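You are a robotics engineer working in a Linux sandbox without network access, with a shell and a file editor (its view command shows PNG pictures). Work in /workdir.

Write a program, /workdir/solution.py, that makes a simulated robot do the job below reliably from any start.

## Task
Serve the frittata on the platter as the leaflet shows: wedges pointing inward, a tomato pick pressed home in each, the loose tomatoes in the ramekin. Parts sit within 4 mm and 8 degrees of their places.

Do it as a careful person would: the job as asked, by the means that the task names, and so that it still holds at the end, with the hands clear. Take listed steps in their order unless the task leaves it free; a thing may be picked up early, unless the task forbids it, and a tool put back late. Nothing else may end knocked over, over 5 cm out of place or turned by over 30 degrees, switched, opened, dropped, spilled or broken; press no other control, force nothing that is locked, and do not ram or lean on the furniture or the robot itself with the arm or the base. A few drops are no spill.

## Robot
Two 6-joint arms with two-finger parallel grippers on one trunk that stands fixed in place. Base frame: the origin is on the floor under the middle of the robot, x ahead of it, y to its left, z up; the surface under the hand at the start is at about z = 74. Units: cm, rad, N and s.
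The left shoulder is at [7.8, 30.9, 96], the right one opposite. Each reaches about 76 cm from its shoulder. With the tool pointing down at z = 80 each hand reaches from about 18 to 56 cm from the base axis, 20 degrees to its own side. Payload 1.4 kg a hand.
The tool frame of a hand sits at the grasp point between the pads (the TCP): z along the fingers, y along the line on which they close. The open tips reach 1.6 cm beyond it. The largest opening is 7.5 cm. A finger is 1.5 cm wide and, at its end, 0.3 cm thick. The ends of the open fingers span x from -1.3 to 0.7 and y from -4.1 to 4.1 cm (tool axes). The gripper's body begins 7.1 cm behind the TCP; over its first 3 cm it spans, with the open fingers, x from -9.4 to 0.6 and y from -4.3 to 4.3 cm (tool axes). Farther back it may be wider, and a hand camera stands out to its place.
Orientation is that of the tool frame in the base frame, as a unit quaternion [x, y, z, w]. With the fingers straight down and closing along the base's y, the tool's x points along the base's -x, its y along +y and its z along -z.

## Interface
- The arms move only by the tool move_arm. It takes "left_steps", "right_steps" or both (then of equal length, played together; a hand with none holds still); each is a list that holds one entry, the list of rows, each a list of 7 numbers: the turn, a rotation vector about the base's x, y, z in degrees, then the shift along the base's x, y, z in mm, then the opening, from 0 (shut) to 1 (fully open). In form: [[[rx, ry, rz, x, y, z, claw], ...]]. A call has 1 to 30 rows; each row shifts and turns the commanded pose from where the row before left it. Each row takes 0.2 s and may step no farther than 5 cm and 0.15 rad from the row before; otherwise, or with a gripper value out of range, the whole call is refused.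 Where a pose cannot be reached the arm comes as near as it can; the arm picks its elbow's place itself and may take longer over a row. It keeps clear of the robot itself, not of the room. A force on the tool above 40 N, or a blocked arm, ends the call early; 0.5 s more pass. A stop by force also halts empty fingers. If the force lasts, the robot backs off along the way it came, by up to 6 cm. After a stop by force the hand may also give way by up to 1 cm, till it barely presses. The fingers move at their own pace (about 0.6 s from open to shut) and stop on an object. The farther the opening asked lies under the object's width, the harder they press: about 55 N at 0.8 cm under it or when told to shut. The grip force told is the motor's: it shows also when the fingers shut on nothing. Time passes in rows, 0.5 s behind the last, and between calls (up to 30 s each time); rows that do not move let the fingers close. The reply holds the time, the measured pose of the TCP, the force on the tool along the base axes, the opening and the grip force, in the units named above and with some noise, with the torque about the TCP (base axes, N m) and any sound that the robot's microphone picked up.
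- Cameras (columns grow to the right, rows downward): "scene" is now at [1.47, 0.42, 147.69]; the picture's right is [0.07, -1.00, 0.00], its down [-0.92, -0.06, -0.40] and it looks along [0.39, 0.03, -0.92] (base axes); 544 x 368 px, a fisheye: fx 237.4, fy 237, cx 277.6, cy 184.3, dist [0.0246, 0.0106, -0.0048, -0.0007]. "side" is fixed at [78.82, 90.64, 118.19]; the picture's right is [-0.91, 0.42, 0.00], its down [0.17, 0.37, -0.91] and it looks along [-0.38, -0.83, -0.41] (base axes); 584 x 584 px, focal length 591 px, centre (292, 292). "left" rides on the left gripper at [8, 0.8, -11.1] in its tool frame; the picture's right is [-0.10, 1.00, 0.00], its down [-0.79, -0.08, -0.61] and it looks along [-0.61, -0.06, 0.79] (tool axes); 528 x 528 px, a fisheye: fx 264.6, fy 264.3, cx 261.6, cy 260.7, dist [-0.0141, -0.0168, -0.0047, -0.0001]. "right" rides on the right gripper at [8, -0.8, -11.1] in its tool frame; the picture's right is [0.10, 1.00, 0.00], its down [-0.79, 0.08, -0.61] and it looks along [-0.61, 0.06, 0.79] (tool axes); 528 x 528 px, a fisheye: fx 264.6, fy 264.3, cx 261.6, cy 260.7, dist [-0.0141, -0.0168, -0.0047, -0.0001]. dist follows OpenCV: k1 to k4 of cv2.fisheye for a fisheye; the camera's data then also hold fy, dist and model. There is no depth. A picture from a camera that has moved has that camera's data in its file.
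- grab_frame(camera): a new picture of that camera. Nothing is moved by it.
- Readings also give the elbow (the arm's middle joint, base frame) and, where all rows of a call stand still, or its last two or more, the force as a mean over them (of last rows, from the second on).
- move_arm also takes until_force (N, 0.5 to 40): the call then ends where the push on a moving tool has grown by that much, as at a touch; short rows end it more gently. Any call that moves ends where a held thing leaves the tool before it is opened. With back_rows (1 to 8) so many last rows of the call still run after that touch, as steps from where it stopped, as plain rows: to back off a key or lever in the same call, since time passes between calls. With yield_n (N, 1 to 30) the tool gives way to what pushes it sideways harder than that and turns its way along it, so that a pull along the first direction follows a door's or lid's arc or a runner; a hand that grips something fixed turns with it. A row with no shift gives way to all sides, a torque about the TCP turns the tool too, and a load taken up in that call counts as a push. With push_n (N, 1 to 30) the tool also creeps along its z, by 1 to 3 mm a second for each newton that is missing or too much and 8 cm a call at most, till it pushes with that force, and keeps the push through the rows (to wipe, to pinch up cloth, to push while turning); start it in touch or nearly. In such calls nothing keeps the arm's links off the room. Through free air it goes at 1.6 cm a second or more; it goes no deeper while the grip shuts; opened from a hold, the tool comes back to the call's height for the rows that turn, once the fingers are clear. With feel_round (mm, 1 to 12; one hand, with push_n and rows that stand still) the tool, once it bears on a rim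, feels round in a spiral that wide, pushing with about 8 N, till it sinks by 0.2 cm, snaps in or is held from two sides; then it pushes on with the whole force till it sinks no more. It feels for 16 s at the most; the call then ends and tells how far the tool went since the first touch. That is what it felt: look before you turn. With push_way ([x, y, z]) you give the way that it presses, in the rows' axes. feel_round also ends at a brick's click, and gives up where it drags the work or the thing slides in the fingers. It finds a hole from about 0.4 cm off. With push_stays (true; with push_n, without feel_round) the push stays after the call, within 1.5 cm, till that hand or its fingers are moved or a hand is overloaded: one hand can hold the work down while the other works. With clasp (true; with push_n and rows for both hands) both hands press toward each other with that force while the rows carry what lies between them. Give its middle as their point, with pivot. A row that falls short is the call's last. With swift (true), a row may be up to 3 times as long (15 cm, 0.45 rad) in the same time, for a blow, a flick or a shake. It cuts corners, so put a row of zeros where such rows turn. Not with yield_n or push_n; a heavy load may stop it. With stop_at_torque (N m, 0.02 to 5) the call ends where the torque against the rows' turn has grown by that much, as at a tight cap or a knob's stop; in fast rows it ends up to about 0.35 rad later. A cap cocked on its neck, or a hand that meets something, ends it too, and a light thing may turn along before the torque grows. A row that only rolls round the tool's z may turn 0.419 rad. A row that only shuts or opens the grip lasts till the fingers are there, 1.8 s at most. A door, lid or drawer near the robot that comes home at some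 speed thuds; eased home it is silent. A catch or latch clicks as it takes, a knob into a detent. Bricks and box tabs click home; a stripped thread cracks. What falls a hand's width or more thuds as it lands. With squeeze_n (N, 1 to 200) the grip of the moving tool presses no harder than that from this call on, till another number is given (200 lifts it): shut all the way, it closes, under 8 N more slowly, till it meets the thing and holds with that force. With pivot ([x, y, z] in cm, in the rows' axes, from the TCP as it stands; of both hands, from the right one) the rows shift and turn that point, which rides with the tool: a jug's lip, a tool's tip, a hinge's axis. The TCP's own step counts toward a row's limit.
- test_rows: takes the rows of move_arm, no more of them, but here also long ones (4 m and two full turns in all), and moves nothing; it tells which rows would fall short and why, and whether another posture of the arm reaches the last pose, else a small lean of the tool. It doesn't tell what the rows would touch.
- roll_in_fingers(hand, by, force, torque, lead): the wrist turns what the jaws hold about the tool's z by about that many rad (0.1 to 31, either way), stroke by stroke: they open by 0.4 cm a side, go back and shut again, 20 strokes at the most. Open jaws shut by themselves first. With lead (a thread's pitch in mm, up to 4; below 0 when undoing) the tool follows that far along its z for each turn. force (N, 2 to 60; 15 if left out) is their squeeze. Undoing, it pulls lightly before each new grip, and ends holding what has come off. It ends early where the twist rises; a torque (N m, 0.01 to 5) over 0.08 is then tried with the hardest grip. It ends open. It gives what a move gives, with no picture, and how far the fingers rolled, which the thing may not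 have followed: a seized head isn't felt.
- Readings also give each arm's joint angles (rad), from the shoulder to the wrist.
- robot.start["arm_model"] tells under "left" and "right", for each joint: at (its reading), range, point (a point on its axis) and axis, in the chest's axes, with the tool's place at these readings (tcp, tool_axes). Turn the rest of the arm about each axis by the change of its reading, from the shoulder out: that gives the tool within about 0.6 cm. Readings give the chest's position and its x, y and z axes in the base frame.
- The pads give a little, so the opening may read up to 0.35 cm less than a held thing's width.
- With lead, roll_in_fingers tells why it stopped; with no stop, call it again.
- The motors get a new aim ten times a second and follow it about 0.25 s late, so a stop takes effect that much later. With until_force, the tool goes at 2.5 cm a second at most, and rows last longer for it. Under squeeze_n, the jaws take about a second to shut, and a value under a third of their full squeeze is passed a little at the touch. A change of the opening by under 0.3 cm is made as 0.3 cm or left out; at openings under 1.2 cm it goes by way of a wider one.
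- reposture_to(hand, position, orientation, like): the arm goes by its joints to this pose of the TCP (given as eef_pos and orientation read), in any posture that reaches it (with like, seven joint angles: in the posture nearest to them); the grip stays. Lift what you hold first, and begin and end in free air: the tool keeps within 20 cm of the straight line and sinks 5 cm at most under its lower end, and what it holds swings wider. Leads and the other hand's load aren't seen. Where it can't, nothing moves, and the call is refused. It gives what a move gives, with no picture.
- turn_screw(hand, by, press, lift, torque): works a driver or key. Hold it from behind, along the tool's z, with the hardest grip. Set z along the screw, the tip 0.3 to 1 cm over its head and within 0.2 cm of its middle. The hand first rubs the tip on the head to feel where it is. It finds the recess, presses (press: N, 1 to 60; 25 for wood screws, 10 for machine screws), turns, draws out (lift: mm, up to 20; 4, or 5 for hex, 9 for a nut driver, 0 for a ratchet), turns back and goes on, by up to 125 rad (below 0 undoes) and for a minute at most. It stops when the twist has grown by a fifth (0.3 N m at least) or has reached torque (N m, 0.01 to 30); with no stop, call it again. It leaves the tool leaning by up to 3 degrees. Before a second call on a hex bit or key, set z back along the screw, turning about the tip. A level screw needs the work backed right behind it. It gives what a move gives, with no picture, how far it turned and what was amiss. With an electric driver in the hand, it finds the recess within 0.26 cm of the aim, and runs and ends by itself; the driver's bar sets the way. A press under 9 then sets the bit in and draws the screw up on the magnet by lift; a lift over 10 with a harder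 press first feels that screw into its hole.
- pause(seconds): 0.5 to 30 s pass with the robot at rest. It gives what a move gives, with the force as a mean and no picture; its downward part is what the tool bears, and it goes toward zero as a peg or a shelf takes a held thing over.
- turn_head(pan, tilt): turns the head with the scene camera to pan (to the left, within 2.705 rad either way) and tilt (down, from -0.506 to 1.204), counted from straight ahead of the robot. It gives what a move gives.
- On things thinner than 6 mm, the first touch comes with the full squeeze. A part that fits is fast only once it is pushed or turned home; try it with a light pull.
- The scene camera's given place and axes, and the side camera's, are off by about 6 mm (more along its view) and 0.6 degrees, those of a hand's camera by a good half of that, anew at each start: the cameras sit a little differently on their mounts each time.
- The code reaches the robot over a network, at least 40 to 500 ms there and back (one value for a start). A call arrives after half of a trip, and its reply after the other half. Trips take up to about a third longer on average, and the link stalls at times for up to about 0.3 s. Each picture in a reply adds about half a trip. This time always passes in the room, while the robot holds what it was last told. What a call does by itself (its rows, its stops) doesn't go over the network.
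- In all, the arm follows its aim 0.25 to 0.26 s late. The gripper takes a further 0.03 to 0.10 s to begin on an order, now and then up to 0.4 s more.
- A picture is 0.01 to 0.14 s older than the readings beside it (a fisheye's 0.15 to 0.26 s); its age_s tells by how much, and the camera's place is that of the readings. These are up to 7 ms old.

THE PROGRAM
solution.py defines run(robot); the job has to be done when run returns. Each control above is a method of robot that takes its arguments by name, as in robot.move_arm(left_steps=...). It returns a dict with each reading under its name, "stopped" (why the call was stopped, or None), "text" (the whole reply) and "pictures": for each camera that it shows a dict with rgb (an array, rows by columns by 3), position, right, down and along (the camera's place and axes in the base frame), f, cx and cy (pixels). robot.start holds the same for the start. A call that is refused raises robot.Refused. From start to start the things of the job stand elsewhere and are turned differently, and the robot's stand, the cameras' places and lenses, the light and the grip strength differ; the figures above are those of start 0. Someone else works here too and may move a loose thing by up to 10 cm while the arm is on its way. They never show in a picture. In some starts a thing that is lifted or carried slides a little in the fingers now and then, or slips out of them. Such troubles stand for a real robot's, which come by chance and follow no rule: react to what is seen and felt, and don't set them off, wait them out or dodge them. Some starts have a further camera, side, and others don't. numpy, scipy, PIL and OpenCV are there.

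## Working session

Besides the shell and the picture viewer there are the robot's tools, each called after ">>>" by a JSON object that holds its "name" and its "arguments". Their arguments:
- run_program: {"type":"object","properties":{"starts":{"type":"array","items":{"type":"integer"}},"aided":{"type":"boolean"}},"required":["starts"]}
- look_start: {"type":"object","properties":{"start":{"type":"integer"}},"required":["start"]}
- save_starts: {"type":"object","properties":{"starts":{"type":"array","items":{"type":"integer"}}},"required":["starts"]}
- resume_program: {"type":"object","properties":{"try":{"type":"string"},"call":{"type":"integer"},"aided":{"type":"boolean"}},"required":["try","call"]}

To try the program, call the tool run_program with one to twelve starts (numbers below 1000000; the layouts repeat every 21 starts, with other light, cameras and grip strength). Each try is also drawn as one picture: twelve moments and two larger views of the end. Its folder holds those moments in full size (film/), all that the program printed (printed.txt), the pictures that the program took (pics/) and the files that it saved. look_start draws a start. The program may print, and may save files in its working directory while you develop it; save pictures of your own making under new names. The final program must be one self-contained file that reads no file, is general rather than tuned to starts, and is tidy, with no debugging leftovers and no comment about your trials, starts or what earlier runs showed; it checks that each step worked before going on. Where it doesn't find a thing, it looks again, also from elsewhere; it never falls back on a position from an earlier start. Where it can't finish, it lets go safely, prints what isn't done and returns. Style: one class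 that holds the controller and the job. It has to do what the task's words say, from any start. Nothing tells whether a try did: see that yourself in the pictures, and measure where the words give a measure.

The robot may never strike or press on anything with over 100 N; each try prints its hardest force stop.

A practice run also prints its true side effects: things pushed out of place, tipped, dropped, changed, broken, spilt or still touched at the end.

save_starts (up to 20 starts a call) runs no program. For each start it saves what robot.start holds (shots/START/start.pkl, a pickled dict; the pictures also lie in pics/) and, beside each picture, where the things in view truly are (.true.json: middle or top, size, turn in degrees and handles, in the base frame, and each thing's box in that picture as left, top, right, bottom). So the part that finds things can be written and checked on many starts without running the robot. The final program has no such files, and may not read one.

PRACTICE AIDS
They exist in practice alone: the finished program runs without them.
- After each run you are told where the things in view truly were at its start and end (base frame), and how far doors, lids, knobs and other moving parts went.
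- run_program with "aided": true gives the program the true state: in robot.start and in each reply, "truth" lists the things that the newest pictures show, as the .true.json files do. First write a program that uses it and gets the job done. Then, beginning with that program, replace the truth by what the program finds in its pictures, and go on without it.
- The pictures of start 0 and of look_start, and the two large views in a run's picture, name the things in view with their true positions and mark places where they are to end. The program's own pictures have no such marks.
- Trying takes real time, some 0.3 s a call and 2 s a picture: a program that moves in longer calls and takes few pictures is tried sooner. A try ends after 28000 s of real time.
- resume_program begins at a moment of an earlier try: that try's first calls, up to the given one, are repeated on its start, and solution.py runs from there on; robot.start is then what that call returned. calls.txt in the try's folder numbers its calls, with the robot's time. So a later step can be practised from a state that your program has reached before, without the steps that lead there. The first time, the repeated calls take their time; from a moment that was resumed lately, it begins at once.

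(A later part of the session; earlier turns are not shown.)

```bash
cd /workdir; cat src/e_motion.py src/f_look.py
```

```text
# ---------------------------------------------------------------- the controller and the job

HOME = {"left": pose(DOWNWARD, [29, 36, 97]), "right": pose(DOWNWARD, [29, -29, 97])}
# Postures of the survey: the TCP's place, then yaw, bank and tilt in degrees.
SURVEY = {
    "right": [(33, -33, 100, 15, -10, 35), (40, -9, 90, 15, 40, 45), (44, 2, 89, -25, -5, 40), (33, -22, 88, -40, 0, 0),
              (57, -27, 89, 0, -10, 30), (59, -31, 89, 5, -5, 20), (55, -11, 88, 75, 10, 40), (33, 1, 89, 70, -10, 15),
              (48, -33, 91, 70, -10, -25), (48, -22, 87, 110, 0, -20), (33, -34, 88, 50, -10, -15)],
    "left": [(37, 46, 92, 10, 5, 10), (42, 8, 88, 0, -15, 45), (42, 9, 89, 65, 0, -20), (38, 18, 87, 40, 0, -25),
             (57, 20, 90, -20, -35, 30), (54, 40, 98, 0, -5, 25), (49, 42, 93, -25, -20, 30), (30, 46, 92, 0, -30, 35),
             (41, 22, 89, -75, 40, 45), (54, 40, 90, -80, 15, -25), (48, -1, 95, -90, 20, 10)],
}
ORDER = ("ramekin", "tomato", "wedge", "pick")
# The directions from the platter's middle in which the left arm lays wedges and the right arm sets picks.
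WEDGE_BEARING, PICK_BEARING = deg(150.0), deg(210.0)
PATIENCE = 14
SQUEEZES = {"ramekin": 20, "tomato": 3, "wedge": 3, "pick": 3}


def survey_poses(arm):
    return [pose(tool_rotation(*deg(row[3:])), row[:3]) for row in SURVEY[arm.name]]


class FrittataServer:
    """Drives both arms and does the job. A step that goes wrong raises RuntimeError and is tried anew."""

    def __init__(self, robot):
        self.robot, self.reply = robot, robot.start
        self.left, self.right = self.arms = [read_arm(robot.start, hand) for hand in HANDS]
        for arm in self.arms:
            arm.command = read_angles(arm, self.read_pose(arm))
            arm.seat = inverse(self.read_pose(arm)) @ camera_pose(robot.start["pictures"][arm.name])
            arm.way, arm.claw, arm.load, arm.held, arm.grip = np.zeros(6), 1.0, None, None, 0.0
            arm.lag, arm.lag_doubt = np.r_[LAG_MEAN.ravel(), np.zeros(6)], np.diag(np.r_[LAG_SPREAD ** 2, np.diag(OFFSET_DOUBT)])
        self.take(robot.start)
        self.scene = Record(things=[], field=distance_field(unknown_heights()))
        self.platter, self.origin, self.lost = None, None, []
        self.troubled, self.failures = False, Counter()

    # ------------------------------------------------------------ readings and commands

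    def read_pose(self, arm):
        return pose(Rotation.from_quat(self.reply[arm.name + "_orientation"]).as_matrix(), self.reply[arm.name + "_eef_pos"])

    def take(self, reply):
        self.reply = reply
        for arm in self.arms:
            arm.reading, arm.gap = read_angles(arm, self.read_pose(arm)), reply[arm.name + "_finger_gap"]

    def other(self, arm):
        return self.right if arm is self.left else self.left

    def send(self, arms, commands, **options):
        """Plays a list of commanded joint angles for each arm; tells whether all of it ran."""
        paths = [np.clip([arm.command, *path], np.maximum(arm.low, [-9, -9, 0.05, -9, -9, -9]) + 0.005,
                         arm.high - 0.005) for arm, path in zip(arms, commands)]
        coarse, times = [tool_pose(arm, path) for arm, path in zip(arms, paths)], [0]
        for i in range(len(paths[0]) - 1):
            twists = np.array([twist_to(poses[i], poses[i + 1]) for poses in coarse])
            count = int(max(norm(twists[:, :3]).max() / 0.125, norm(twists[:, 3:]).max() / 4)) + 1
            times += list(i + np.arange(1, count + 1) / count)
        paths = [np.stack([np.interp(times, np.arange(len(path)), joint) for joint in path.T], -1) for path in paths]
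        for first in range(0, len(times) - 1, 30):
            rows = {}
            for arm, path in zip(arms, paths):
                poses = tool_pose(arm, np.vstack([arm.command, path[first + 1:first + 31]]))
                rows[arm.name + "_steps"] = [[np.r_[np.degrees(step[:3]), 10 * step[3:], arm.claw].tolist()
                                              for step in map(twist_to, poses, poses[1:])]]
            self.take(self.robot.move_arm(**rows, **options))
            short = re.search(r"out of reach.*?row (\d+)", self.reply["text"])
            for arm, path in zip(arms, paths):
                arm.command = path[first:first + 31][int(short[1]) if short else -1]
                arm.lag_doubt[24:, 24:] += OFFSET_DOUBT * bool(short)
            if self.reply["stopped"]:
                self.take_stop()
            if self.reply["stopped"] or short:
                return False
        return True

    def take_stop(self):
        """After a stop the robot counts its rows from where the hands are."""
        for arm in self.arms:
            arm.command, arm.lag[24:] = arm.reading, 0
            arm.lag_doubt[24:], arm.lag_doubt[:, 24:] = 0, 0
            arm.lag_doubt[24:, 24:] = OFFSET_DOUBT
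            if arm.load and "(%s hand): the held thing left" % arm.name in self.reply["stopped"]:
                self.lose_load(arm)

    def follow(self, arms, paths, touching=False, **options):
        """Leads the arms through true joint angles, with commands that allow for their flaws and their friction.

        At the end the joints are eased, or else the next jolt would make them slip on.
        """
        commands, ways = [], []
        for arm, path in zip(arms, paths):
            at, way, steps = true_angles(arm), np.zeros(6), []
            for goal in path:
                moving = np.abs(goal - at) > 0.002
                way, at = np.where(moving, np.sign(goal - at), way), np.where(moving, goal, at)
                reading, flank = at, np.where(way, way, arm.way)
                for _ in range(2):
                    reading = reading + at - true_angles(arm, reading, flank)
                steps.append(command_for(arm, reading, np.where(way, way, REST_DRIVE * flank)))
            commands.append(steps + steps[-1:] * 3 + [command_for(arm, reading, REST_DRIVE * flank)])
            ways.append(way)
        arrived = self.send(arms, commands, **options)
        for arm, way, steps in zip(arms, ways, commands):
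            arm.way = np.where(way, way, arm.way)
            if arrived and not touching and way.any():
                self.learn_lag(arm, steps[-2], way)
        if not arrived:
            raise RuntimeError(self.reply["stopped"] or "a pose was out of reach")

    @staticmethod
    def learn_lag(arm, command, way):
        """A Kalman step on how far the joints that moved trail their command."""
        terms = lag_terms(arm, arm.reading, way)[way != 0]
        surprise = (command - arm.reading)[way != 0] * 1e3 - terms @ arm.lag
        arm.lag_doubt[24:, 24:] += np.diag([0.02] * 3 + [0.3] * 3)
        spread = terms @ arm.lag_doubt @ terms.T + 6 * np.eye(len(terms))
        if surprise @ np.linalg.solve(spread, surprise) > 60:
            arm.lag_doubt[24:, 24:] += np.diag([20] * 3 + [50] * 3) ** 2
            spread = terms @ arm.lag_doubt @ terms.T + 6 * np.eye(len(terms))
        gain = arm.lag_doubt @ terms.T @ np.linalg.inv(spread)
        arm.lag += gain @ surprise
        arm.lag_doubt -= gain @ terms @ arm.lag_doubt

    def fingers(self, arms, gap, squeeze=20):
        for arm in arms:
            arm.claw = min(gap / FULL_GAP, 1.0)
        for _ in range(1 if gap else 2):
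            self.send(arms, [[arm.command] for arm in arms], squeeze_n=squeeze)

    def relax(self, arms):
        """Takes the push out of arms that were sent farther than they got."""
        self.send(arms, [[command_for(arm, arm.reading, REST_DRIVE * arm.way)] * 2 for arm in arms])

    # ------------------------------------------------------------ moves

    def swing(self, arm, *stations):
        """Goes through postures by the joints."""
        arm.slack = np.zeros(6)
        path, pace = [true_angles(arm)], 0.06 if arm.load else 0.09
        for station in stations:
            start = path[-1]
            path += [start + t * (station - start) for t in eased(int(4 + np.abs(station - start).max() / pace))]
        self.follow([arm], [path[1:]])

    def line(self, arm, goal, pace=1.2, **options):
        """Leads the tool straight to a pose."""
        start = true_pose(arm)
        twist = twist_to(start, goal)
        count = int(max(6, 2 + norm(twist[3:]) / pace, 2 + norm(twist[:3]) / 0.06))
        self.follow([arm], [joint_angles(arm, np.array([nudged(start, t * twist) for t in eased(count)]))], **options)

    def settle(self, arm, goal, tolerance=0.12, point=PAD, tries=4, **options):
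        """Brings a point of the tool to where it is in this pose, with less heed to its height."""
        for _ in range(tries):
            q = true_angles(arm)
            lack = norm((apply(goal, point) - apply(tool_pose(arm, q), point)) * [1, 1, 0.5])
            step = trim(arm, q, goal, point)
            if lack < tolerance or not step.any():
                return
            if lack > 0.6:
                self.line(arm, goal, **options)
            else:
                self.follow([arm], [q + np.outer(eased(6), step)], **options)

    def descend(self, arm, goal, height=1.6):
        self.settle(arm, backed(goal, height), 0.2, tries=2)
        self.settle(arm, goal)

    def rise(self, arm, height=HOVER):
        tool = true_pose(arm)
        self.line(arm, shifted(tool, height * UP) if arm.load else backed(tool, height), touching=True)

    def hover(self, arm, goal):
        self.travel(arm, joint_angles(arm, shifted(goal, HOVER * UP) if arm.load else backed(goal, HOVER)))

    def travel(self, arm, goal):
        """Goes to a posture by the first of several ways that keeps clear of everything."""
        start, other, load = true_angles(arm), self.other(arm), load_points(arm)
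        gap = arm.gap if arm.load else arm.claw * FULL_GAP
        needed = min(1.5, clearance(self.scene, arm, np.array([start, goal]), gap, load).min() - 0.15)
        room = min(-0.15, joint_room(arm, start) - 0.02)
        for stations in detours(arm, start, goal):
            path = np.vstack([np.linspace(a, b, int(3 + np.abs(b - a).max() / 0.03)) for a, b in zip([start] + stations, stations)])
            if clearance(self.scene, arm, path, gap, load).min() >= needed and joint_room(arm, path).min() > room:
                if arms_apart(arm, path, other, true_angles(other)).min() < min(2, arms_apart(arm, start, other, true_angles(other)) - 0.5):
                    self.park(other)
                return self.swing(arm, *stations)
        raise RuntimeError("no free way for the %s arm" % arm.name)

    def park(self, arm):
        if norm(pos(true_pose(arm)) - pos(HOME[arm.name])) > 3:
            self.travel(arm, joint_angles(arm, HOME[arm.name]))

    # ------------------------------------------------------------ looking

    def all(self, *kinds, home=None):
        return [thing for thing in self.scene.things if thing.kind in kinds and home in (None, thing.home)]

    def look(self, arm):
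        view = make_view(self.robot.grab_frame(camera=arm.name)["pictures"][arm.name], arm, self.other(arm))
        arm.reading = view.reading
        return view

    def survey(self):
        """Looks over the whole table, finds the things, maps all else and calibrates the arms."""
        views, things = [], self.scene.things
        for arm in self.arms:
            if things:
                self.park(arm)
            self.swing(arm, joint_angles(arm, HOME[arm.name]))
        for shift in (0, 3, -3)[:1 if things else 3]:
            for arm in self.arms:
                for tool in survey_poses(arm):
                    self.swing(arm, joint_angles(arm, shifted(tool, [-abs(shift), shift, abs(shift)])))
                    views.append(self.look(arm))
                self.swing(arm, joint_angles(arm, HOME[arm.name]))
                arm.table = table_colour([view for view in views if view.arm is arm])
            things[:] = still_there(views, things)
            make_out(views, things, self.arms)
            if not any(missing(things, kind) for kind in COUNTS):
                break
        for arm in self.arms:
            arm.flaw_mean, arm.flaw_hold = arm.flaws, 1e6 * np.diag(FLAW_SPREAD ** -2)
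        if not self.all("platter"):
            raise RuntimeError("the platter was not found")
        self.platter, self.lost = self.all("platter")[0], []
        align_ribs(views, self.platter, but(things, self.platter))
        self.scene.field = distance_field(map_heights(views, things))
        return views

    def lose(self, thing):
        self.scene.things = but(self.scene.things, thing)
        self.lost.append(thing)

    def lose_load(self, arm):
        arm.load.pose = true_pose(arm) @ arm.held
        self.lost.append(arm.load)
        arm.load = None

    def seek(self, thing):
        """Looks for a lost thing around its last place, and then over the whole table."""
        point, views = np.r_[thing.pose[:2, 3], TABLE + 1], []
        arm = min(self.arms, key=lambda arm: norm(point - arm.base))
        for count in range(5 if thing.kind != "platter" else 0):
            self.travel(arm, viewpoint(self.scene, arm, point, views, distances=(8, 12) if count < 3 else (14, 18)))
            views.append(self.look(arm))
            if count in (2, 4):
                self.scene.things += find_things(views, self.scene.things)
                if not missing(self.scene.things, thing.kind):
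                    return
        self.survey()

    def move_platter(self, frame):
        for thing in self.all(*COUNTS, home=True):
            thing.pose = frame @ inverse(self.platter.pose) @ thing.pose
        self.platter.pose = frame

    def observe(self, arm, focus=(), loose=(), reach=30):
        """Takes a picture where the hand is, and fits what it holds, the things in focus and the hand's own place to it."""
        view, others = self.look(arm), []
        if arm.load:
            arm.load.pose = view.tool @ arm.held
            adjust([view], [tie(arm.load, 0.08, 0.08, 0.15, 0.15)], (6, 3, 1.5), reach=16)
            arm.held, others = inverse(view.tool) @ arm.load.pose, [arm.load]
        self.refit([view], focus, loose, others, reach)
        arm.slack = view.slack
        return view

    def refit(self, views, focus=(), loose=(), others=(), reach=30):
        """Fits the things in focus anew, of which the loose ones may be a little off; those around them are landmarks."""
        things = self.scene.things
        near = [thing for thing in things if among(thing, focus) or any(
            norm(pos(thing.pose) - pos(view.tool)) < 14 + 1.5 * SHAPES[thing.kind][0].size for view in views)]
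        before = [thing.pose for thing in near]
        for thing in loose:
            adjust(views, [let_rest(thing)], (5, 2.5), [*others, *but(things, thing)], reach)
        adjust(views, [hold_still(thing, among(thing, loose)) for thing in near], (4, 2, 1.2), [*others, *but(things, *near)],
               arms=[arm for arm in self.arms if any(view.arm is arm for view in views)])
        if among(self.platter, focus):
            align_ribs(views, self.platter, [*others, *but(things, self.platter)], 12 if among(self.platter, loose) else 3)
        after, gone = [thing.pose for thing in near], [thing for thing in focus if vanished(thing, things)]
        for thing, frame in zip(near, before):
            thing.pose = frame
        for thing in gone:
            if reach < 30 or not among(thing, loose):
                return self.refit(views, focus, [*but(loose, thing), thing], others)
            self.lose(thing)
            raise RuntimeError("the %s is not where it was" % thing.kind)
        for thing, frame in sorted(zip(near, after), key=lambda pair: pair[0] is not self.platter):
            if among(thing, [*loose, self.platter]) and among(thing, focus) and thing.due > 16:
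                if thing is self.platter:
                    self.move_platter(frame)
                thing.pose = frame

    def inspect(self, arm, thing, count=2):
        """Looks at a thing from several sides and fits its pose anew."""
        views = []
        for _ in range(count):
            self.travel(arm, viewpoint(self.scene, arm, pos(thing.pose), views))
            views.append(self.look(arm))
        self.refit(views, [thing], [thing])
        return views
```

```bash
cd /workdir; cat src/g_handle.py src/h_job.py; cat dev/wrap_dev.py
```

```text
    # ------------------------------------------------------------ handling things

    def take_up(self, grasp):
        """Looks at the thing from above its grasp, goes down, grips it and lifts it."""
        arm, thing, planned = grasp.arm, grasp.thing, grasp.thing.pose
        arm.claw, thing.tries = grasp.gap / FULL_GAP, thing.tries + 1
        self.hover(arm, grasp.tool)
        self.observe(arm, [thing], [thing])
        tool = shifted(grasp.tool, pos(thing.pose) - pos(planned))
        if norm(twist_to(planned, thing.pose) * [5, 5, 5, 1, 1, 1]) > 1.2:
            raise RuntimeError("the %s has shifted" % thing.kind)
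        self.descend(arm, tool)
        self.fingers([arm], 0, SQUEEZES[thing.kind])
        if not grasp.gap - 3.3 < arm.gap < grasp.gap - 0.25 or (grasp.gap > 2.4 and arm.gap < 0.15):
            raise RuntimeError("the grip on the %s failed" % thing.kind)
        self.observe(arm, [thing], [thing], 12)
        arm.load, arm.held, arm.grip, thing.home = thing, inverse(true_pose(arm)) @ thing.pose, arm.gap, False
        self.scene.things = but(self.scene.things, thing)
        self.rise(arm)

    def choose_release(self, arm, places):
        arm.load.pose = true_pose(arm) @ arm.held
        release = plan_release(self.scene, arm, places())
        if release is None:
            raise RuntimeError("the %s cannot be set down as it is held" % arm.load.kind)
        return release

    def set_down(self, arm, places, focus=()):
        """Sets what the hand holds on the best of the places, which a function lists, and looks where it came to lie."""
        thing = arm.load
        for _ in range(3):
            release = self.choose_release(arm, places)
            if norm(twist_to(true_pose(arm), shifted(release.frame @ inverse(arm.held), HOVER * UP)) * [6, 6, 6, 1, 1, 1]) < 2:
                break
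            self.hover(arm, release.frame @ inverse(arm.held))
            self.observe(arm, focus)
        local = inverse(self.platter.pose) @ release.frame

        def goal(height):
            return shifted(self.platter.pose @ local @ inverse(arm.held), height * UP)

        self.line(arm, goal(1.5))
        if focus:
            self.observe(arm, focus)
        self.settle(arm, goal(0.6), 0.15, pos(arm.held), 2)
        self.line(arm, goal(-0.1), touching=True)
        self.settle(arm, goal(-0.1), 0.15, pos(arm.held), 3, touching=True)
        self.let_go(arm, release.gap)
        thing.pose = shifted(thing.pose, -fall(thing) * UP)
        self.observe(arm, [*focus, thing], [thing], 12)

    def let_go(self, arm, gap):
        arm.load.pose = true_pose(arm) @ arm.held
        self.scene.things.append(arm.load)
        arm.load = None
        self.fingers([arm], gap)
        self.rise(arm)

    def lay_aside(self, arm, user):
        arm.load.laid_aside, arm.load.tries = True, arm.load.tries - 1
        self.set_down(arm, lambda: spare_places(self.scene, arm, user, arm.load))

    def shove(self, arm, wedge, push):
        arm.claw = 0.0
        self.hover(arm, push.start)
        self.observe(arm, [wedge], [wedge])
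        self.descend(arm, push.start)
        self.line(arm, push.end, 0.4, touching=True)
        self.line(arm, shifted(true_pose(arm), 0.8 * unit(pos(push.start) - pos(push.end)) + 0.5 * UP), touching=True)
        self.rise(arm)
        wedge.pose = push.after
        self.lose(wedge)

    def turn_platter(self, sectors):
        """Both hands pinch the rim and turn the platter by one sector, one way or the other."""
        angle = sectors * SECTOR + wrap(heading(self.origin[:3, 0]) - heading(self.platter.pose[:3, 0]), SECTOR)
        grips = plan_turn(self.scene, self.arms, self.platter, turning(self.platter, pos(self.origin), angle, np.linspace(0, 1, 5)))
        if grips is None:
            raise RuntimeError("the rim cannot be pinched")
        for arm in self.arms:
            arm.claw = RIM_GAP / FULL_GAP
        for arm, grip in zip(self.arms, grips):
            self.hover(arm, self.platter.pose @ grip)
        for arm, grip in zip(self.arms, grips):
            self.hover(arm, self.platter.pose @ grip)
            self.observe(arm, [self.platter])
            self.descend(arm, self.platter.pose @ grip)
        self.fingers(self.arms, 0, 30)
        if not all(0.15 < arm.gap < 1.4 for arm in self.arms):
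            raise RuntimeError("a hand missed the rim")
        grips = [inverse(self.platter.pose) @ true_pose(arm) for arm in self.arms]
        goal = turning(self.platter, pos(self.origin), angle, np.ones(1))[0]
        aim = nudged(goal, np.r_[0.06 * angle * UP, 0, 0, 0])
        try:
            for count in (22, 6, 6):
                frames = turning(self.platter, pos(aim), twist_to(self.platter.pose, aim)[2], eased(count))
                self.follow(self.arms, [joint_angles(arm, frames @ grip) for arm, grip in zip(self.arms, grips)], touching=True)
                self.follow_pinches(grips)
                lack = twist_to(self.platter.pose, goal)
                if norm(lack * [0, 0, 14, 1, 1, 0]) < 0.6:
                    break
                aim = nudged(aim, lack)
        finally:
            self.follow_pinches(grips)
            self.relax(self.arms)
            self.fingers(self.arms, RIM_GAP)
            for arm in self.arms:
                self.rise(arm)
            self.observe(self.left, [self.platter], [self.platter])

    def follow_pinches(self, grips):
        """Moves the model of the platter to where the hands that pinch its rim have brought it."""
        were = np.array([apply(self.platter.pose @ grip, PAD) for grip in grips])
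        are = np.array([apply(true_pose(arm), PAD) for arm in self.arms])
        motion = placed(about(2, heading(are[1] - are[0]) - heading(were[1] - were[0])), were.mean(0) * [1, 1, 0], are.mean(0) * [1, 1, 0])
        self.move_platter(motion @ self.platter.pose)

    def pivot(self, arm):
        """While one hand holds a pick lightly by its tomato, a fingertip of the other swings its stick downward."""
        helper = self.other(arm)
        tool, rotation = plan_pivot(self.scene, arm, helper)
        self.travel(arm, joint_angles(arm, tool))
        self.observe(arm)
        helper.claw, aim = 0.0, TIP_ANGLE + deg(15)
        for _ in range(3):
            tool, first = true_pose(arm), tip_angle(arm.held) + deg(35)
            self.travel(helper, joint_angles(helper, peg_poses(tool, arm.held, rotation, np.array([first]), 9.0)[0]))
            self.settle(helper, peg_poses(tool, arm.held, rotation, np.array([first]), 2.5)[0], 0.25, tries=2)
            sweep = np.linspace(first, aim, int(3 + (first - aim) / 0.1))
            path = [peg_poses(tool, arm.held, rotation, sweep[:1], back) for back in (1.6, 0.8, 0.2)]
            self.follow([helper], [joint_angles(helper, np.concatenate(path + [peg_poses(tool, arm.held, rotation, sweep)]))], touching=True)
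            path = [peg_poses(tool, arm.held, rotation, sweep[-1:] + deg(12), back) for back in (0, 1, 2.5, 4.5, 7, 9)]
            self.follow([helper], [joint_angles(helper, np.concatenate(path))], touching=True)
            arm.held = pose(about(1, TIP_ANGLE - tip_angle(arm.held)) @ rot(arm.held), pos(arm.held))
            self.observe(arm)
            if tip_angle(arm.held) < TIP_ANGLE + deg(10):
                break
            aim -= tip_angle(arm.held) - TIP_ANGLE
        self.fingers([arm], 0, 22)

    def press(self, arm, force):
        """Adds a downward push at the tip of the held pick; the joints give way as far as it loads them."""
        give = jacobian(arm, arm.reading, apply(arm.held, PICK_TIP))[:3].T @ (-force * UP) / STIFFNESS
        return self.send([arm], [[arm.command + give * step for step in (0.25, 0.5, 0.75, 1, 1, 1)]])

    def pierce(self, arm, wedge):
        """Leads the held pick into the hole of a wedge and presses it home."""
        pick = arm.load
        self.hover(arm, shifted(self.choose_release(arm, lambda: pick_places(wedge, arm.held)).frame @ inverse(arm.held), 1.5 * UP))
        self.observe(arm, [wedge], [wedge])
        release = self.choose_release(arm, lambda: pick_places(wedge, arm.held))

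        def goal(height):
            upright = turn_between(rot(true_pose(arm)) @ arm.held[:3, 2], UP) @ rot(true_pose(arm))
            return placed(upright, pos(arm.held), apply(wedge.pose, PICK_SEAT) + height * UP)

        self.line(arm, shifted(release.frame @ inverse(arm.held), 3.0 * UP))
        self.observe(arm, [wedge], [wedge])
        self.settle(arm, goal(2.5), 0.1, apply(arm.held, PICK_TIP))
        self.line(arm, goal(-0.1), 0.5, touching=True)
        if apply(true_pose(arm), pos(arm.held))[2] > apply(wedge.pose, PICK_SEAT)[2] + 1.2:
            raise RuntimeError("the pick missed the hole")
        for _ in range(7):
            self.press(arm, 5)
            if "snap" in self.reply["text"] or self.reply["stopped"]:
                break
        snapped = "snap" in self.reply["text"]
        self.relax([arm])
        if not snapped:
            raise RuntimeError("the pick did not go home")
        self.let_go(arm, release.gap)
        pick.pose, pick.home = wedge.pose @ pose(np.eye(3), PICK_SEAT), True
        self.observe(arm, [wedge, self.platter])

    # ------------------------------------------------------------ the job

    def best_grasp(self, arm, things, places, limit):
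        """A good grasp on one of the things, the nearest first; `places` tells for each where it is to go."""
        options = []
        for thing in things:
            grasp = plan_grasp(self.scene, arm, thing, places(thing))
            if grasp and grasp.cost < limit:
                grasp.cost += 1.5 * thing.tries
                options.append(grasp)
                if grasp.cost < 1.5:
                    break
        return min(options, key=lambda grasp: grasp.cost, default=None)

    def fetch(self, arm, kind, places):
        """Takes up a thing of this kind; where none can be taken as it lies, makes one handier and returns nothing."""
        things = sorted(self.all(kind, home=False), key=lambda thing: norm(pos(thing.pose) - pos(self.platter.pose)))
        strays = [thing for thing in things if over_platter(self.platter, thing)]
        things = strays or things
        grasp = self.best_grasp(arm, [thing for thing in things if not on_its_side(thing)], lambda thing: places, 7)
        if grasp is None:
            return self.make_handy(arm, things)
        self.take_up(grasp)
        return grasp.thing

    def make_handy(self, user, things):
        """Moves one of the things to a free place near the arm that is to use it, or else gives one a push."""
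        for thing in things:
            if on_its_side(thing) and thing.laid_aside:
                return self.topple(user, thing)
        for arm in (user, self.other(user)):
            grasp = self.best_grasp(arm, things, lambda thing: spare_places(self.scene, arm, user, thing), 20)
            if grasp:
                self.take_up(grasp)
                return self.lay_aside(arm, user)
        for thing in things:
            if on_its_side(thing):
                return self.topple(user, thing)
            push = plan_shove(self.scene, user, thing) if thing.kind == "wedge" else None
            if push:
                return self.shove(user, thing, push)
        raise RuntimeError("no %s can be reached" % things[0].kind)

    def topple(self, arm, wedge):
        """Finds the face of a wedge that has the hole, and pushes the wedge over so that this face is up."""
        faces, views = [wedge.pose, wedge.pose @ pose(about(0, np.pi), np.zeros(3))], []
        for face in faces:
            self.travel(arm, viewpoint(self.scene, arm, apply(face, HOLE), (), unit(face[:3, 2] + 0.6 * UP), (4, 7)))
            views.append(self.look(arm))
        self.refit(views, [wedge], [wedge])
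        faces = [make_thing("wedge", wedge.pose @ pose(about(0, angle), np.zeros(3))) for angle in FLIPS]
        wedge.pose = max(faces, key=lambda face: hole_depth(views, face, but(self.scene.things, wedge))).pose
        push = plan_shove(self.scene, arm, wedge)
        if push is None:
            raise RuntimeError("a wedge cannot be pushed off its side")
        self.shove(arm, wedge, push)

    def clear_platter(self, spared=None):
        """Takes one thing away that lies on or against the platter out of turn; tells whether there was any."""
        for thing in self.all(*ORDER, home=False):
            if thing.kind != spared and over_platter(self.platter, thing) and thing.tries < 4:
                thing.tries += 1
                self.make_handy(self.left if thing.kind == "wedge" else self.right, [thing])
                return True
        return False

    def advance(self, sectors):
        if not self.clear_platter():
            self.turn_platter(sectors)

    def serve_ramekin(self):
        if self.fetch(self.right, "ramekin", ramekin_places(self.platter)):
            self.set_down(self.right, lambda: ramekin_places(self.platter), [self.platter])

    def serve_tomato(self):
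        ramekin = self.all("ramekin", home=True)[0]
        if self.fetch(self.right, "tomato", None):
            self.set_down(self.right, lambda: tomato_places(self.right, self.platter, ramekin, self.all("tomato")), [ramekin])

    def serve_wedge(self):
        def places():
            frames = slots(self.platter)
            return Record(frames=frames[[np.argmax(frames[:, :3, 0] @ polar(WEDGE_BEARING))]], costs=np.zeros(1))

        if any(norm(pos(wedge.pose) - pos(places().frames[0])) < 2 for wedge in self.all("wedge", home=True)):
            self.advance(1)
        elif self.fetch(self.left, "wedge", places()):
            self.set_down(self.left, places, [self.platter])

    def bare_wedges(self):
        return [wedge for wedge in self.all("wedge", home=True)
                if all(norm(pos(pick.pose) - pos(wedge.pose)) > 4 for pick in self.all("pick", home=True))]

    def serve_pick(self):
        arm = self.right
        wedges = [wedge for wedge in self.bare_wedges() if wedge.pose[:3, 0] @ polar(PICK_BEARING) > 0.25]
        if not wedges:
            self.advance(1)
        elif self.fetch(arm, "pick", None):
            wedge = max(wedges, key=lambda wedge: norm(pos(wedge.pose) - arm.base))
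            self.pivot(arm)
            self.pierce(arm, wedge)

    def turns_left(self):
        """By how many sectors the platter has to be turned to stand as it did at the start."""
        return round(wrap(heading(self.origin[:3, 0]) - heading(self.platter.pose[:3, 0])) / SECTOR)

    def next_step(self):
        """The name of the first thing that is still to be done and has not failed too often, and the method for it."""
        for kind in ORDER:
            for thing in self.all(kind, home=False):
                thing.home = in_place(self.scene.things, self.platter, thing, 0.2 + 0.04 * thing.tries)
        ready = {"ramekin": True, "tomato": self.all("ramekin", home=True), "wedge": True, "pick": self.bare_wedges()}
        for kind in ORDER:
            if self.all(kind, home=False) and ready[kind] and self.failures[kind] < PATIENCE:
                return kind, lambda: self.clear_platter(kind) or getattr(self, "serve_" + kind)()
        if self.turns_left() and self.failures["platter"] < PATIENCE:
            return "platter", lambda: self.advance(np.sign(self.turns_left()))
        return None, None

    def recover(self):
        """Frees the hands after a step went wrong, and looks for whatever got lost."""
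        for arm in self.arms:
            if arm.load and arm.gap < 0.4 * arm.grip:
                self.lose_load(arm)
            if not arm.load and arm.claw == 0 and arm.gap > 0.1:
                self.fingers([arm], arm.gap + 1.4)
            if clearance(self.scene, arm, true_angles(arm)[None], arm.gap, load_points(arm))[0] < 1.5:
                self.rise(arm)
        for arm in self.arms:
            if arm.load:
                self.lay_aside(arm, arm)
        while self.lost:
            thing = self.lost.pop()
            if missing(self.scene.things, thing.kind):
                self.seek(thing)

    def step(self):
        """Does the next step; tells whether there was one."""
        name = "recovery"
        try:
            if self.failures[name] < PATIENCE and (self.troubled or self.lost):
                self.recover()
            self.troubled = False
            name, action = self.next_step()
            if name:
                action()
        except RuntimeError as trouble:
            print("trying again:", trouble)
            self.failures[name] += 1
            self.troubled = True
        return name is not None

    def begin(self):
        self.survey()
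        self.origin = self.platter.pose


import pickle, copy, os, json, time, glob, traceback, sys
np.set_printoptions(precision=2, suppress=True, linewidth=220)
DBG = None
def dbg(*a):
    print(*a, file=DBG, flush=True)
class Counting:
    def __init__(s, robot, n): s.r, s.n, s.start, s.Refused, s.truth, s.clock = robot, n, robot.start, robot.Refused, [], 0
    def __getattr__(s, name):
        f = getattr(s.r, name)
        def call(**k):
            r = f(**k); s.n += 1; s.clock = r.get("clock", s.clock)
            if r.get("truth"): s.truth = r["truth"]
            for ln in r["text"].split("\n"):
                if name != "grab_frame" and not ln.startswith(('clock', 'left_', 'right_', 'chest', 'head pan', 'left joints allow', 'right joints allow', 'stops so far')): dbg('   TEXT', s.n, ln[:200])
            return r
        return call
def yawd(T): return round(float(np.degrees(heading(T[:3, 0]))), 1)
class Dev(FrittataServer):
    def say(s, *a): dbg('[%d %.0fs]' % (s.robot.n, s.robot.clock), *a)
    def truth_of(s, t):
        m = [u for u in s.robot.truth if u['name'].split()[-1] == t.kind]
        if not m: return ''
        u = min(m, key=lambda u: norm(np.array(u['centre']) - pos(t.pose)))
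        return 'true %s %s/%s' % (u['centre'], u['yaw'], u['tilt'])
    def overlay(s, view, tag):
        k = 1.5; im = cv2.resize((255 * (view.rgb[..., ::-1] / 255.) ** .75).astype(np.uint8), None, fx=k, fy=k, interpolation=cv2.INTER_CUBIC)
        for t in s.scene.things + [a.load for a in s.arms if a.load]:
            for part in SHAPES[t.kind]:
                P, _ = outline(part, apply(inverse(t.pose), pos(view.eye)))
                for p in project(view, apply(t.pose, P))[::2]: cv2.circle(im, tuple(np.int32((p.clip(-999, 2000) * k - .5) * 16)), 12, (255, 255, 0), -1, cv2.LINE_AA, 4)
        os.makedirs('ov', exist_ok=True); cv2.imwrite('ov/%04d_%s.jpg' % (s.robot.n, tag), im)
    def observe(s, arm, focus=(), loose=(), *a):
        before = [t.pose for t in focus]; held = arm.held; s.seen = None
        state = copy.deepcopy(dict(arms=s.arms, things=s.scene.things, focus=focus, loose=loose, platter=s.platter))
        try: return super().observe(arm, focus, loose, *a)
        finally:
            v = s.seen; s.overlay(v, arm.name[0])
            os.makedirs('obs', exist_ok=True); pickle.dump((state, arm.name, s.pic, s.robot.truth), open('obs/%04d.pkl' % s.robot.n, 'wb'))
            s.say('  obs', arm.name[0], 'slack', v.slack * 1e3, *['| %s %s %s d%s m%.2f/%d %s' % (t.kind, pos(t.pose), yawd(t.pose), twist_to(b, t.pose) * [57, 57, 57, 1, 1, 1], t.match, t.due, s.truth_of(t)) for t, b in zip(focus, before)],
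                  *(['| HELD %s d%s m%.2f/%d b%.0f %s' % (pos(arm.held), twist_to(held, arm.held) * [57, 57, 57, 1, 1, 1], arm.load.match, arm.load.due, np.degrees(tip_angle(arm.held)), s.truth_of(arm.load))] if arm.load else []))
    def look(s, arm):
        s.pic = s.robot.grab_frame(camera=arm.name)["pictures"][arm.name]; s.seen = make_view(s.pic, arm, s.other(arm)); arm.reading = s.seen.reading; return s.seen
    def follow(s, arms, paths, touching=False, **k):
        pre = [dict(hand=a.name, n=s.robot.n, q0=a.reading, c0=a.command, w0=a.way, t0=true_angles(a), goal=np.array(p)[-1], rows=len(p), touching=touching) for a, p in zip(arms, paths)]
        try: super().follow(arms, paths, touching, **k)
        finally:
            with open('follow.pkl', 'ab') as f:
                for a, d in zip(arms, pre): pickle.dump(dict(d, q1=a.reading, c1=a.command, w1=a.way, t1=true_angles(a), F=s.reply[a.name + '_ft_force'], loads=joint_loads(a, a.reading)), f)
    def settle(s, arm, goal, *a, **k):
        n = s.robot.n; super().settle(arm, goal, *a, **k); p = a[1] if len(a) > 1 else PAD; s.say('  settle', arm.name[0], s.robot.n - n, apply(goal, p) - apply(true_pose(arm), p))
    def fingers(s, arms, gap, squeeze=20):
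        super().fingers(arms, gap, squeeze); s.say('  fingers %.1f' % gap, [(a.gap, s.reply[a.name + '_gripper_force']) for a in arms])
    def press(s, arm, force):
        r = super().press(arm, force); s.say('  press', s.reply[arm.name + '_ft_force'], apply(true_pose(arm), pos(arm.held))); return r
    def take_up(s, g):
        R = rot(g.tool) @ DOWNWARD; bank = np.arcsin(R[2, 1]); yaw = heading(R[:, 1]) - np.pi / 2; m = (about(2, yaw) @ about(0, bank)).T @ R
        s.say('TAKE', g.arm.name, g.thing.kind, pos(g.thing.pose), 'gap %.1f cost %.1f' % (g.gap, g.cost), 'ybt', np.degrees([wrap(yaw), bank, np.arctan2(m[2, 0], m[0, 0])]).round(), 'at', apply(inverse(g.thing.pose) @ g.tool, PAD)); super().take_up(g)
    def choose_release(s, arm, places):
        r = super().choose_release(arm, places); s.say('  release', pos(r.frame), yawd(r.frame), 'gap %.1f cost %.1f' % (r.gap, r.cost)); return r
    def follow_pinches(s, grips):
        super().follow_pinches(grips); s.say('  pinches', pos(s.platter.pose), yawd(s.platter.pose), [(a.gap, s.reply[a.name + '_ft_force']) for a in s.arms])
    def save(s):
        for a in s.arms: a.seen = None
        d = {k: v for k, v in vars(s).items() if k not in ('robot', 'seen', 'pic', 'reply')}; d['scene'] = Record(things=s.scene.things, field=None); d['reply'] = {k: v for k, v in s.reply.items() if k != 'pictures'}
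        if getattr(s, 'field_id', None) != id(s.scene.field):
            s.field_id = id(s.scene.field); s.field_file = d['field_file'] = os.path.abspath('field%d.npy' % s.robot.n); np.save(s.field_file, s.scene.field.astype(np.float16))
        os.makedirs('ck', exist_ok=True); pickle.dump((s.robot.n, d), open('ck/%04d.pkl' % s.robot.n, 'wb'))
for name in ('pivot', 'pierce', 'turn_platter', 'shove', 'topple', 'seek', 'survey', 'recover', 'lay_aside', 'set_down', 'park'):
    def make(name):
        def f(s, *a, **k):
            s.say(name.upper()); return getattr(FrittataServer, name)(s, *a, **k)
        return f
    setattr(Dev, name, make(name))
def run(robot):
    global DBG
    DBG = open('dbg.txt', 'w'); cfg = json.load(open('/workdir/dev/cfg.json')); t0 = time.time()
    if robot.start['clock'] > 0.5:
        n, d = pickle.load(open(cfg['resume'], 'rb')); s = Dev.__new__(Dev); vars(s).update(d); s.robot = Counting(robot, n)
        s.scene.field = np.load(s.field_file).astype(np.float32); s.field_id = id(s.scene.field)
    else:
        s = Dev(Counting(robot, 0)); s.begin(); s.say('found', {k: len(s.all(k)) for k in COUNTS}, pos(s.platter.pose), yawd(s.platter.pose))
    import builtins; old = builtins.print
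    def both(*a, **k):
        if 'file' not in k: s.say('PRINT', *a)
        old(*a, **k)
    globals()['print'] = both
    try:
        if cfg.get('script'): exec(open(cfg["script"]).read(), dict(globals(), s=s))
        else:
            for i in range(cfg.get('steps', 200)):
                s.save(); s.say('STEP', i, {k: len(s.all(k, home=True)) for k in ORDER}, 'real %.0f' % (time.time() - t0))
                if not s.step(): break
                if sum(s.failures.values()) > cfg.get('fails', 99): break
        s.save()
    except Exception:
        dbg(traceback.format_exc()); old(traceback.format_exc()[-700:])
    old('calls', s.robot.n, {k: len(s.all(k, home=True)) for k in ORDER}, 'real %.0f' % (time.time() - t0))
```

View /workdir/start0/pics/000_scene.png

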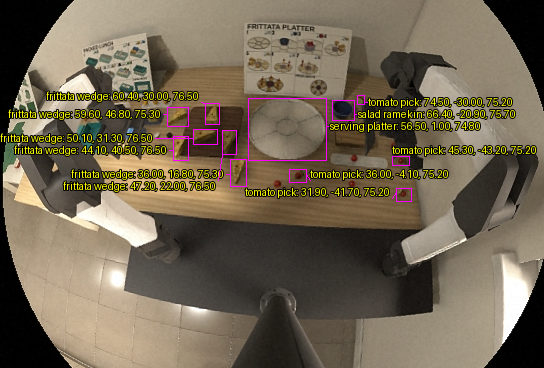

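```bash
cd /workdir; cat dev/s5.py; cat dev/wt.py; ls runs; ls dev; ls shots; cat shots/0/pics/000_scene.true.json 2>/dev/null | head -c 3000
```

```text
self=s
def tr(tag):
    s.robot.grab_frame(camera='scene'); T=s.robot.truth; p=[u for u in T if 'platter' in u['name']][0]; a=np.radians(p['yaw']+90); out=[]
    for u in T:
        d=np.array(u['centre'])-p['centre']
        if 'wedge' in u['name'] and norm(d[:2])<13:
            k=int(np.floor((heading(d)-a)/SECTOR))%6; mid=(k+.5)*SECTOR+a; out.append((k,round(np.degrees(mid))%360,((d@about(2,mid))[:2]-[9.08,0]).round(1).tolist(),round(np.degrees(wrap(np.radians(u['yaw'])-mid)))))
    s.say('TR',tag,p['centre'],p['yaw'],p['tilt'],sorted(out),[(a.gap,s.reply[a.name+'_ft_force']) for a in s.arms])
def turn_it(angle,count,lift,squeeze=30):
    grips = plan_turn(self.scene, self.arms, self.platter, turning(self.platter, pos(self.origin), angle, np.linspace(0, 1, 5)))
    s.say('TURNX',np.degrees(angle),count,lift,[round(np.degrees(heading(pos(self.platter.pose@g)-pos(self.platter.pose)))) for g in grips])
    for arm in self.arms: arm.claw = RIM_GAP / FULL_GAP
    for arm, grip in zip(self.arms, grips): self.hover(arm, self.platter.pose @ grip)
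    for arm, grip in zip(self.arms, grips):
        self.hover(arm, self.platter.pose @ grip); self.observe(arm, [self.platter]); self.descend(arm, self.platter.pose @ grip)
    self.fingers(self.arms, 0, squeeze); tr('pinched')
    grips = [inverse(self.platter.pose) @ true_pose(arm) for arm in self.arms]
    try:
        go=lambda frames: self.follow(self.arms, [joint_angles(arm, frames @ grip) for arm, grip in zip(self.arms, grips)], touching=True)
        if lift: go(shifted(self.platter.pose,np.outer(eased(6),lift*UP))); tr('lifted')
        frames=turning(self.platter, pos(self.origin), angle, eased(count)); go(shifted(frames,lift*UP)); tr('turned')
        if lift: go(shifted(frames[-1],np.outer(1-eased(6),lift*UP)))
    except RuntimeError as e: s.say('FAIL',e)
    self.follow_pinches(grips); self.relax(self.arms); self.fingers(self.arms, RIM_GAP)
    for arm in self.arms: self.rise(arm)
    tr('done')
    try: self.observe(self.left, [self.platter], [self.platter]); self.observe(self.left, s.all('wedge',home=True), s.all('wedge',home=True))
    except RuntimeError as e: s.say('FAIL',e)
globals().update(tr=tr,turn_it=turn_it,self=s)
s.save(); s.step()
for k in (1,3,2):
    for i in range(4):
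        try:
            places=lambda: Record(frames=slots(self.platter)[[k]],costs=np.zeros(1))
            w=self.fetch(self.left,'wedge',places())
            if w: self.set_down(self.left,places,[self.platter]); w.home=True; break
        except RuntimeError as e: s.say('FAIL',e); s.recover()
s.save()
for count,lift in ((22,0),(88,0),(8,0),(22,.8),(22,1.5)):
    for sg in (1,-1): turn_it(sg*SECTOR,count,lift)
# trace of the true places of things on the platter, in its frame
from off import *
run=sys.argv[1]; last={}; 
def local(truth):
    p=[u for u in truth if 'platter' in u['name']]
    if not p: return None
    p=p[0]; out=[]
    for u in truth:
        d=np.array(u['centre'])-p['centre']; a=np.radians(p['yaw']+90)
        if 'wedge' in u['name'] and norm(d[:2])<13:
            ang=heading(d)-a; k=int(np.floor(ang/SECTOR))%6; mid=(k+.5)*SECTOR+a; e=(d@about(2,mid))[:2]-[9.08,0]
            out.append((k,e,np.degrees(wrap(np.radians(u['yaw'])-mid)),u['tilt'],u['centre'][2]))
        if 'ramekin' in u['name'] and norm(d[:2])<5: out.append((9,(d@about(2,a))[:2],0,u['tilt'],u['centre'][2]))
    return out
for f in sorted(glob.glob(f'/workdir/runs/{run}*/obs/*.pkl')):
    st,hand,pic,truth=pickle.load(open(f,'rb'))
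    for k,e,y,t,z in local(truth) or []:
        if z<76.7 and (k not in last or norm(e-last[k][0])>.22 or abs(y-last[k][1])>2.5):
            print(int(f[-8:-4]),hand[0],'slot',k,e.round(1),round(y),t,z); last[k]=(e,y)
002_start1
003_start0
004_start0
005_start0
005_start2
006_start0
007_start0
008_start0
008_start2
009_start0
010_start0
011_start0
012_start0
012_start4
013_start1
013_start10
013_start2
013_start3
013_start5
013_start6
013_start7
013_start8
013_start9
014_start11
014_start12
014_start13
014_start14
014_start15
014_start16
014_start17
014_start18
014_start19
015_start0
016_start0
017_start0
018_start0
019_start0
020_start0
021_start0
021_start8
022_start8
023_start8
024_start2
024_start3
M0.pkl
__pycache__
a1.py
b1.py
b2.py
base0.py
cal_005_start0.pkl
cal_005_start2.pkl
cfg.json
f1.py
f2.py
f3.py
fl0.pkl
fl1.pkl
fl10.pkl
fl2.pkl
fl3.pkl
fl4.pkl
fl5.pkl
fl6.pkl
fl7.pkl
fl8.pkl
fl9.pkl
fls.py
fo.py
fo2.py
g1.py
g2.py
g3.py
g4.py
geo.py
h0.npy
h1.npy
h10.npy
h11.npy
h12.npy
h13.npy
h14.npy
h15.npy
h16.npy
h17.npy
h18.npy
h19.npy
h2.npy
h3.npy
h4.npy
h5.npy
h6.npy
h7.npy
h8.npy
h9.npy
kin.py
leaf1.npy
leaf2.npy
lib.py
m1.pkl
m1.py
m2.py
o1.py
o2.py
o3.py
o4.py
o5.py
o6.py
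occ28.npy
occ9.npy
off.py
p1.py
p10.py
p11.py
p12.py
p2.py
p3.py
p4.py
p5.py
p6.py
p7.py
p8.py
p9.py
s1.py
s2.py
s3.py
s4.py
s5.py
sv.py
t1.py
t2.py
t3.py
t4.py
t5.py
t6.py
t7.py
t8.py
t9.py
truecam.py
vis0.py
vis1.py
w0.pkl
w1.pkl
w10.pkl
w11.pkl
w12.pkl
w13.pkl
w14.pkl
w15.pkl
w16.pkl
w17.pkl
w18.pkl
w19.pkl
w2.pkl
w3.pkl
w4.pkl
w5.pkl
w6.pkl
w7.pkl
w8.pkl
w9.pkl
wrap_dev.py
wrap_survey.py
wt.py
0
1
10
11
12
13
14
15
16
17
18
19
2
3
4
5
6
7
8
9
{"time_s": 0.0, "things": [{"name": "serving platter", "centre": [56.5, 1.0, 74.8], "size": [29.4, 29.4, 1.6], "yaw": -90.0, "tilt": 0, "foot_top_z": [74.0, 75.6], "box": [248, 98, 326, 160]}, {"name": "salad ramekin", "centre": [66.4, -20.9, 75.7], "size": [8.6, 8.6, 3.4], "yaw": -93.0, "tilt": 0, "foot_top_z": [74.0, 77.4], "box": [332, 100, 354, 120]}, {"name": "salad tomato", "centre": [32.6, 2.7, 75.2], "size": [2.4, 2.4, 2.4], "yaw": 36.0, "tilt": 0, "foot_top_z": [74.0, 76.4]}, {"name": "salad tomato", "centre": [58.1, -42.7, 75.2], "size": [2.4, 2.4, 2.4], "yaw": -22.0, "tilt": 0, "foot_top_z": [74.0, 76.4]}, {"name": "salad tomato", "centre": [44.0, -23.8, 75.8], "size": [2.4, 2.4, 2.4], "yaw": 71.0, "tilt": 31, "foot_top_z": [73.9, 77.8]}, {"name": "salad tomato", "centre": [34.3, -22.5, 75.2], "size": [2.4, 2.4, 2.4], "yaw": -154.0, "tilt": 0, "foot_top_z": [74.0, 76.4]}, {"name": "frittata wedge", "centre": [59.6, 46.8, 75.3], "size": [8.8, 5.1, 2.6], "yaw": -39.0, "tilt": 0, "foot_top_z": [74.0, 76.6], "box": [167, 107, 188, 126]}, {"name": "frittata wedge", "centre": [36.0, 16.8, 75.3], "size": [8.8, 5.1, 2.6], "yaw": 3.0, "tilt": 0, "foot_top_z": [74.0, 76.6], "box": [230, 159, 246, 186]}, {"name": "frittata wedge", "centre": [47.2, 22.0, 76.5], "size": [8.8, 5.1, 2.6], "yaw": 0.0, "tilt": 0, "foot_top_z": [75.2,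 77.8], "box": [222, 130, 236, 154]}, {"name": "frittata wedge", "centre": [44.1, 40.5, 76.5], "size": [8.8, 5.1, 2.6], "yaw": 3.0, "tilt": 0, "foot_top_z": [75.2, 77.8], "box": [173, 136, 188, 160]}, {"name": "frittata wedge", "centre": [60.4, 30.0, 76.5], "size": [8.8, 5.1, 2.6], "yaw": 180.0, "tilt": 0, "foot_top_z": [75.2, 77.8], "box": [205, 103, 219, 124]}, {"name": "frittata wedge", "centre": [50.1, 31.3, 76.5], "size": [8.8, 5.1, 2.6], "yaw": 103.0, "tilt": 0, "foot_top_z": [75.2, 77.8], "box": [193, 129, 217, 144]}, {"name": "tomato pick", "centre": [36.0, -4.1, 75.2], "size": [2.7, 2.7, 7.6], "yaw": 122.0, "tilt": 105, "foot_top_z": [73.0, 77.5], "box": [289, 169, 306, 182]}, {"name": "tomato pick", "centre": [74.5, -30.0, 75.2], "size": [2.7, 2.7, 7.6], "yaw": -27.0, "tilt": 105, "foot_top_z": [73.0, 77.5], "box": [357, 95, 364, 104]}, {"name": "tomato pick", "centre": [31.9, -41.7, 75.2], "size": [2.7, 2.7, 7.6], "yaw": -117.0, "tilt": 105, "foot_top_z": [73.0, 77.5], "box": [396, 188, 411, 201]}, {"name": "tomato pick", "centre": [45.3, -43.2, 75.2], "size": [2.7, 2.7, 7.6], "yaw": 87.0, "tilt": 105, "foot_top_z": [73.0, 77.5], "box": [392, 156, 409, 165]}]}
```

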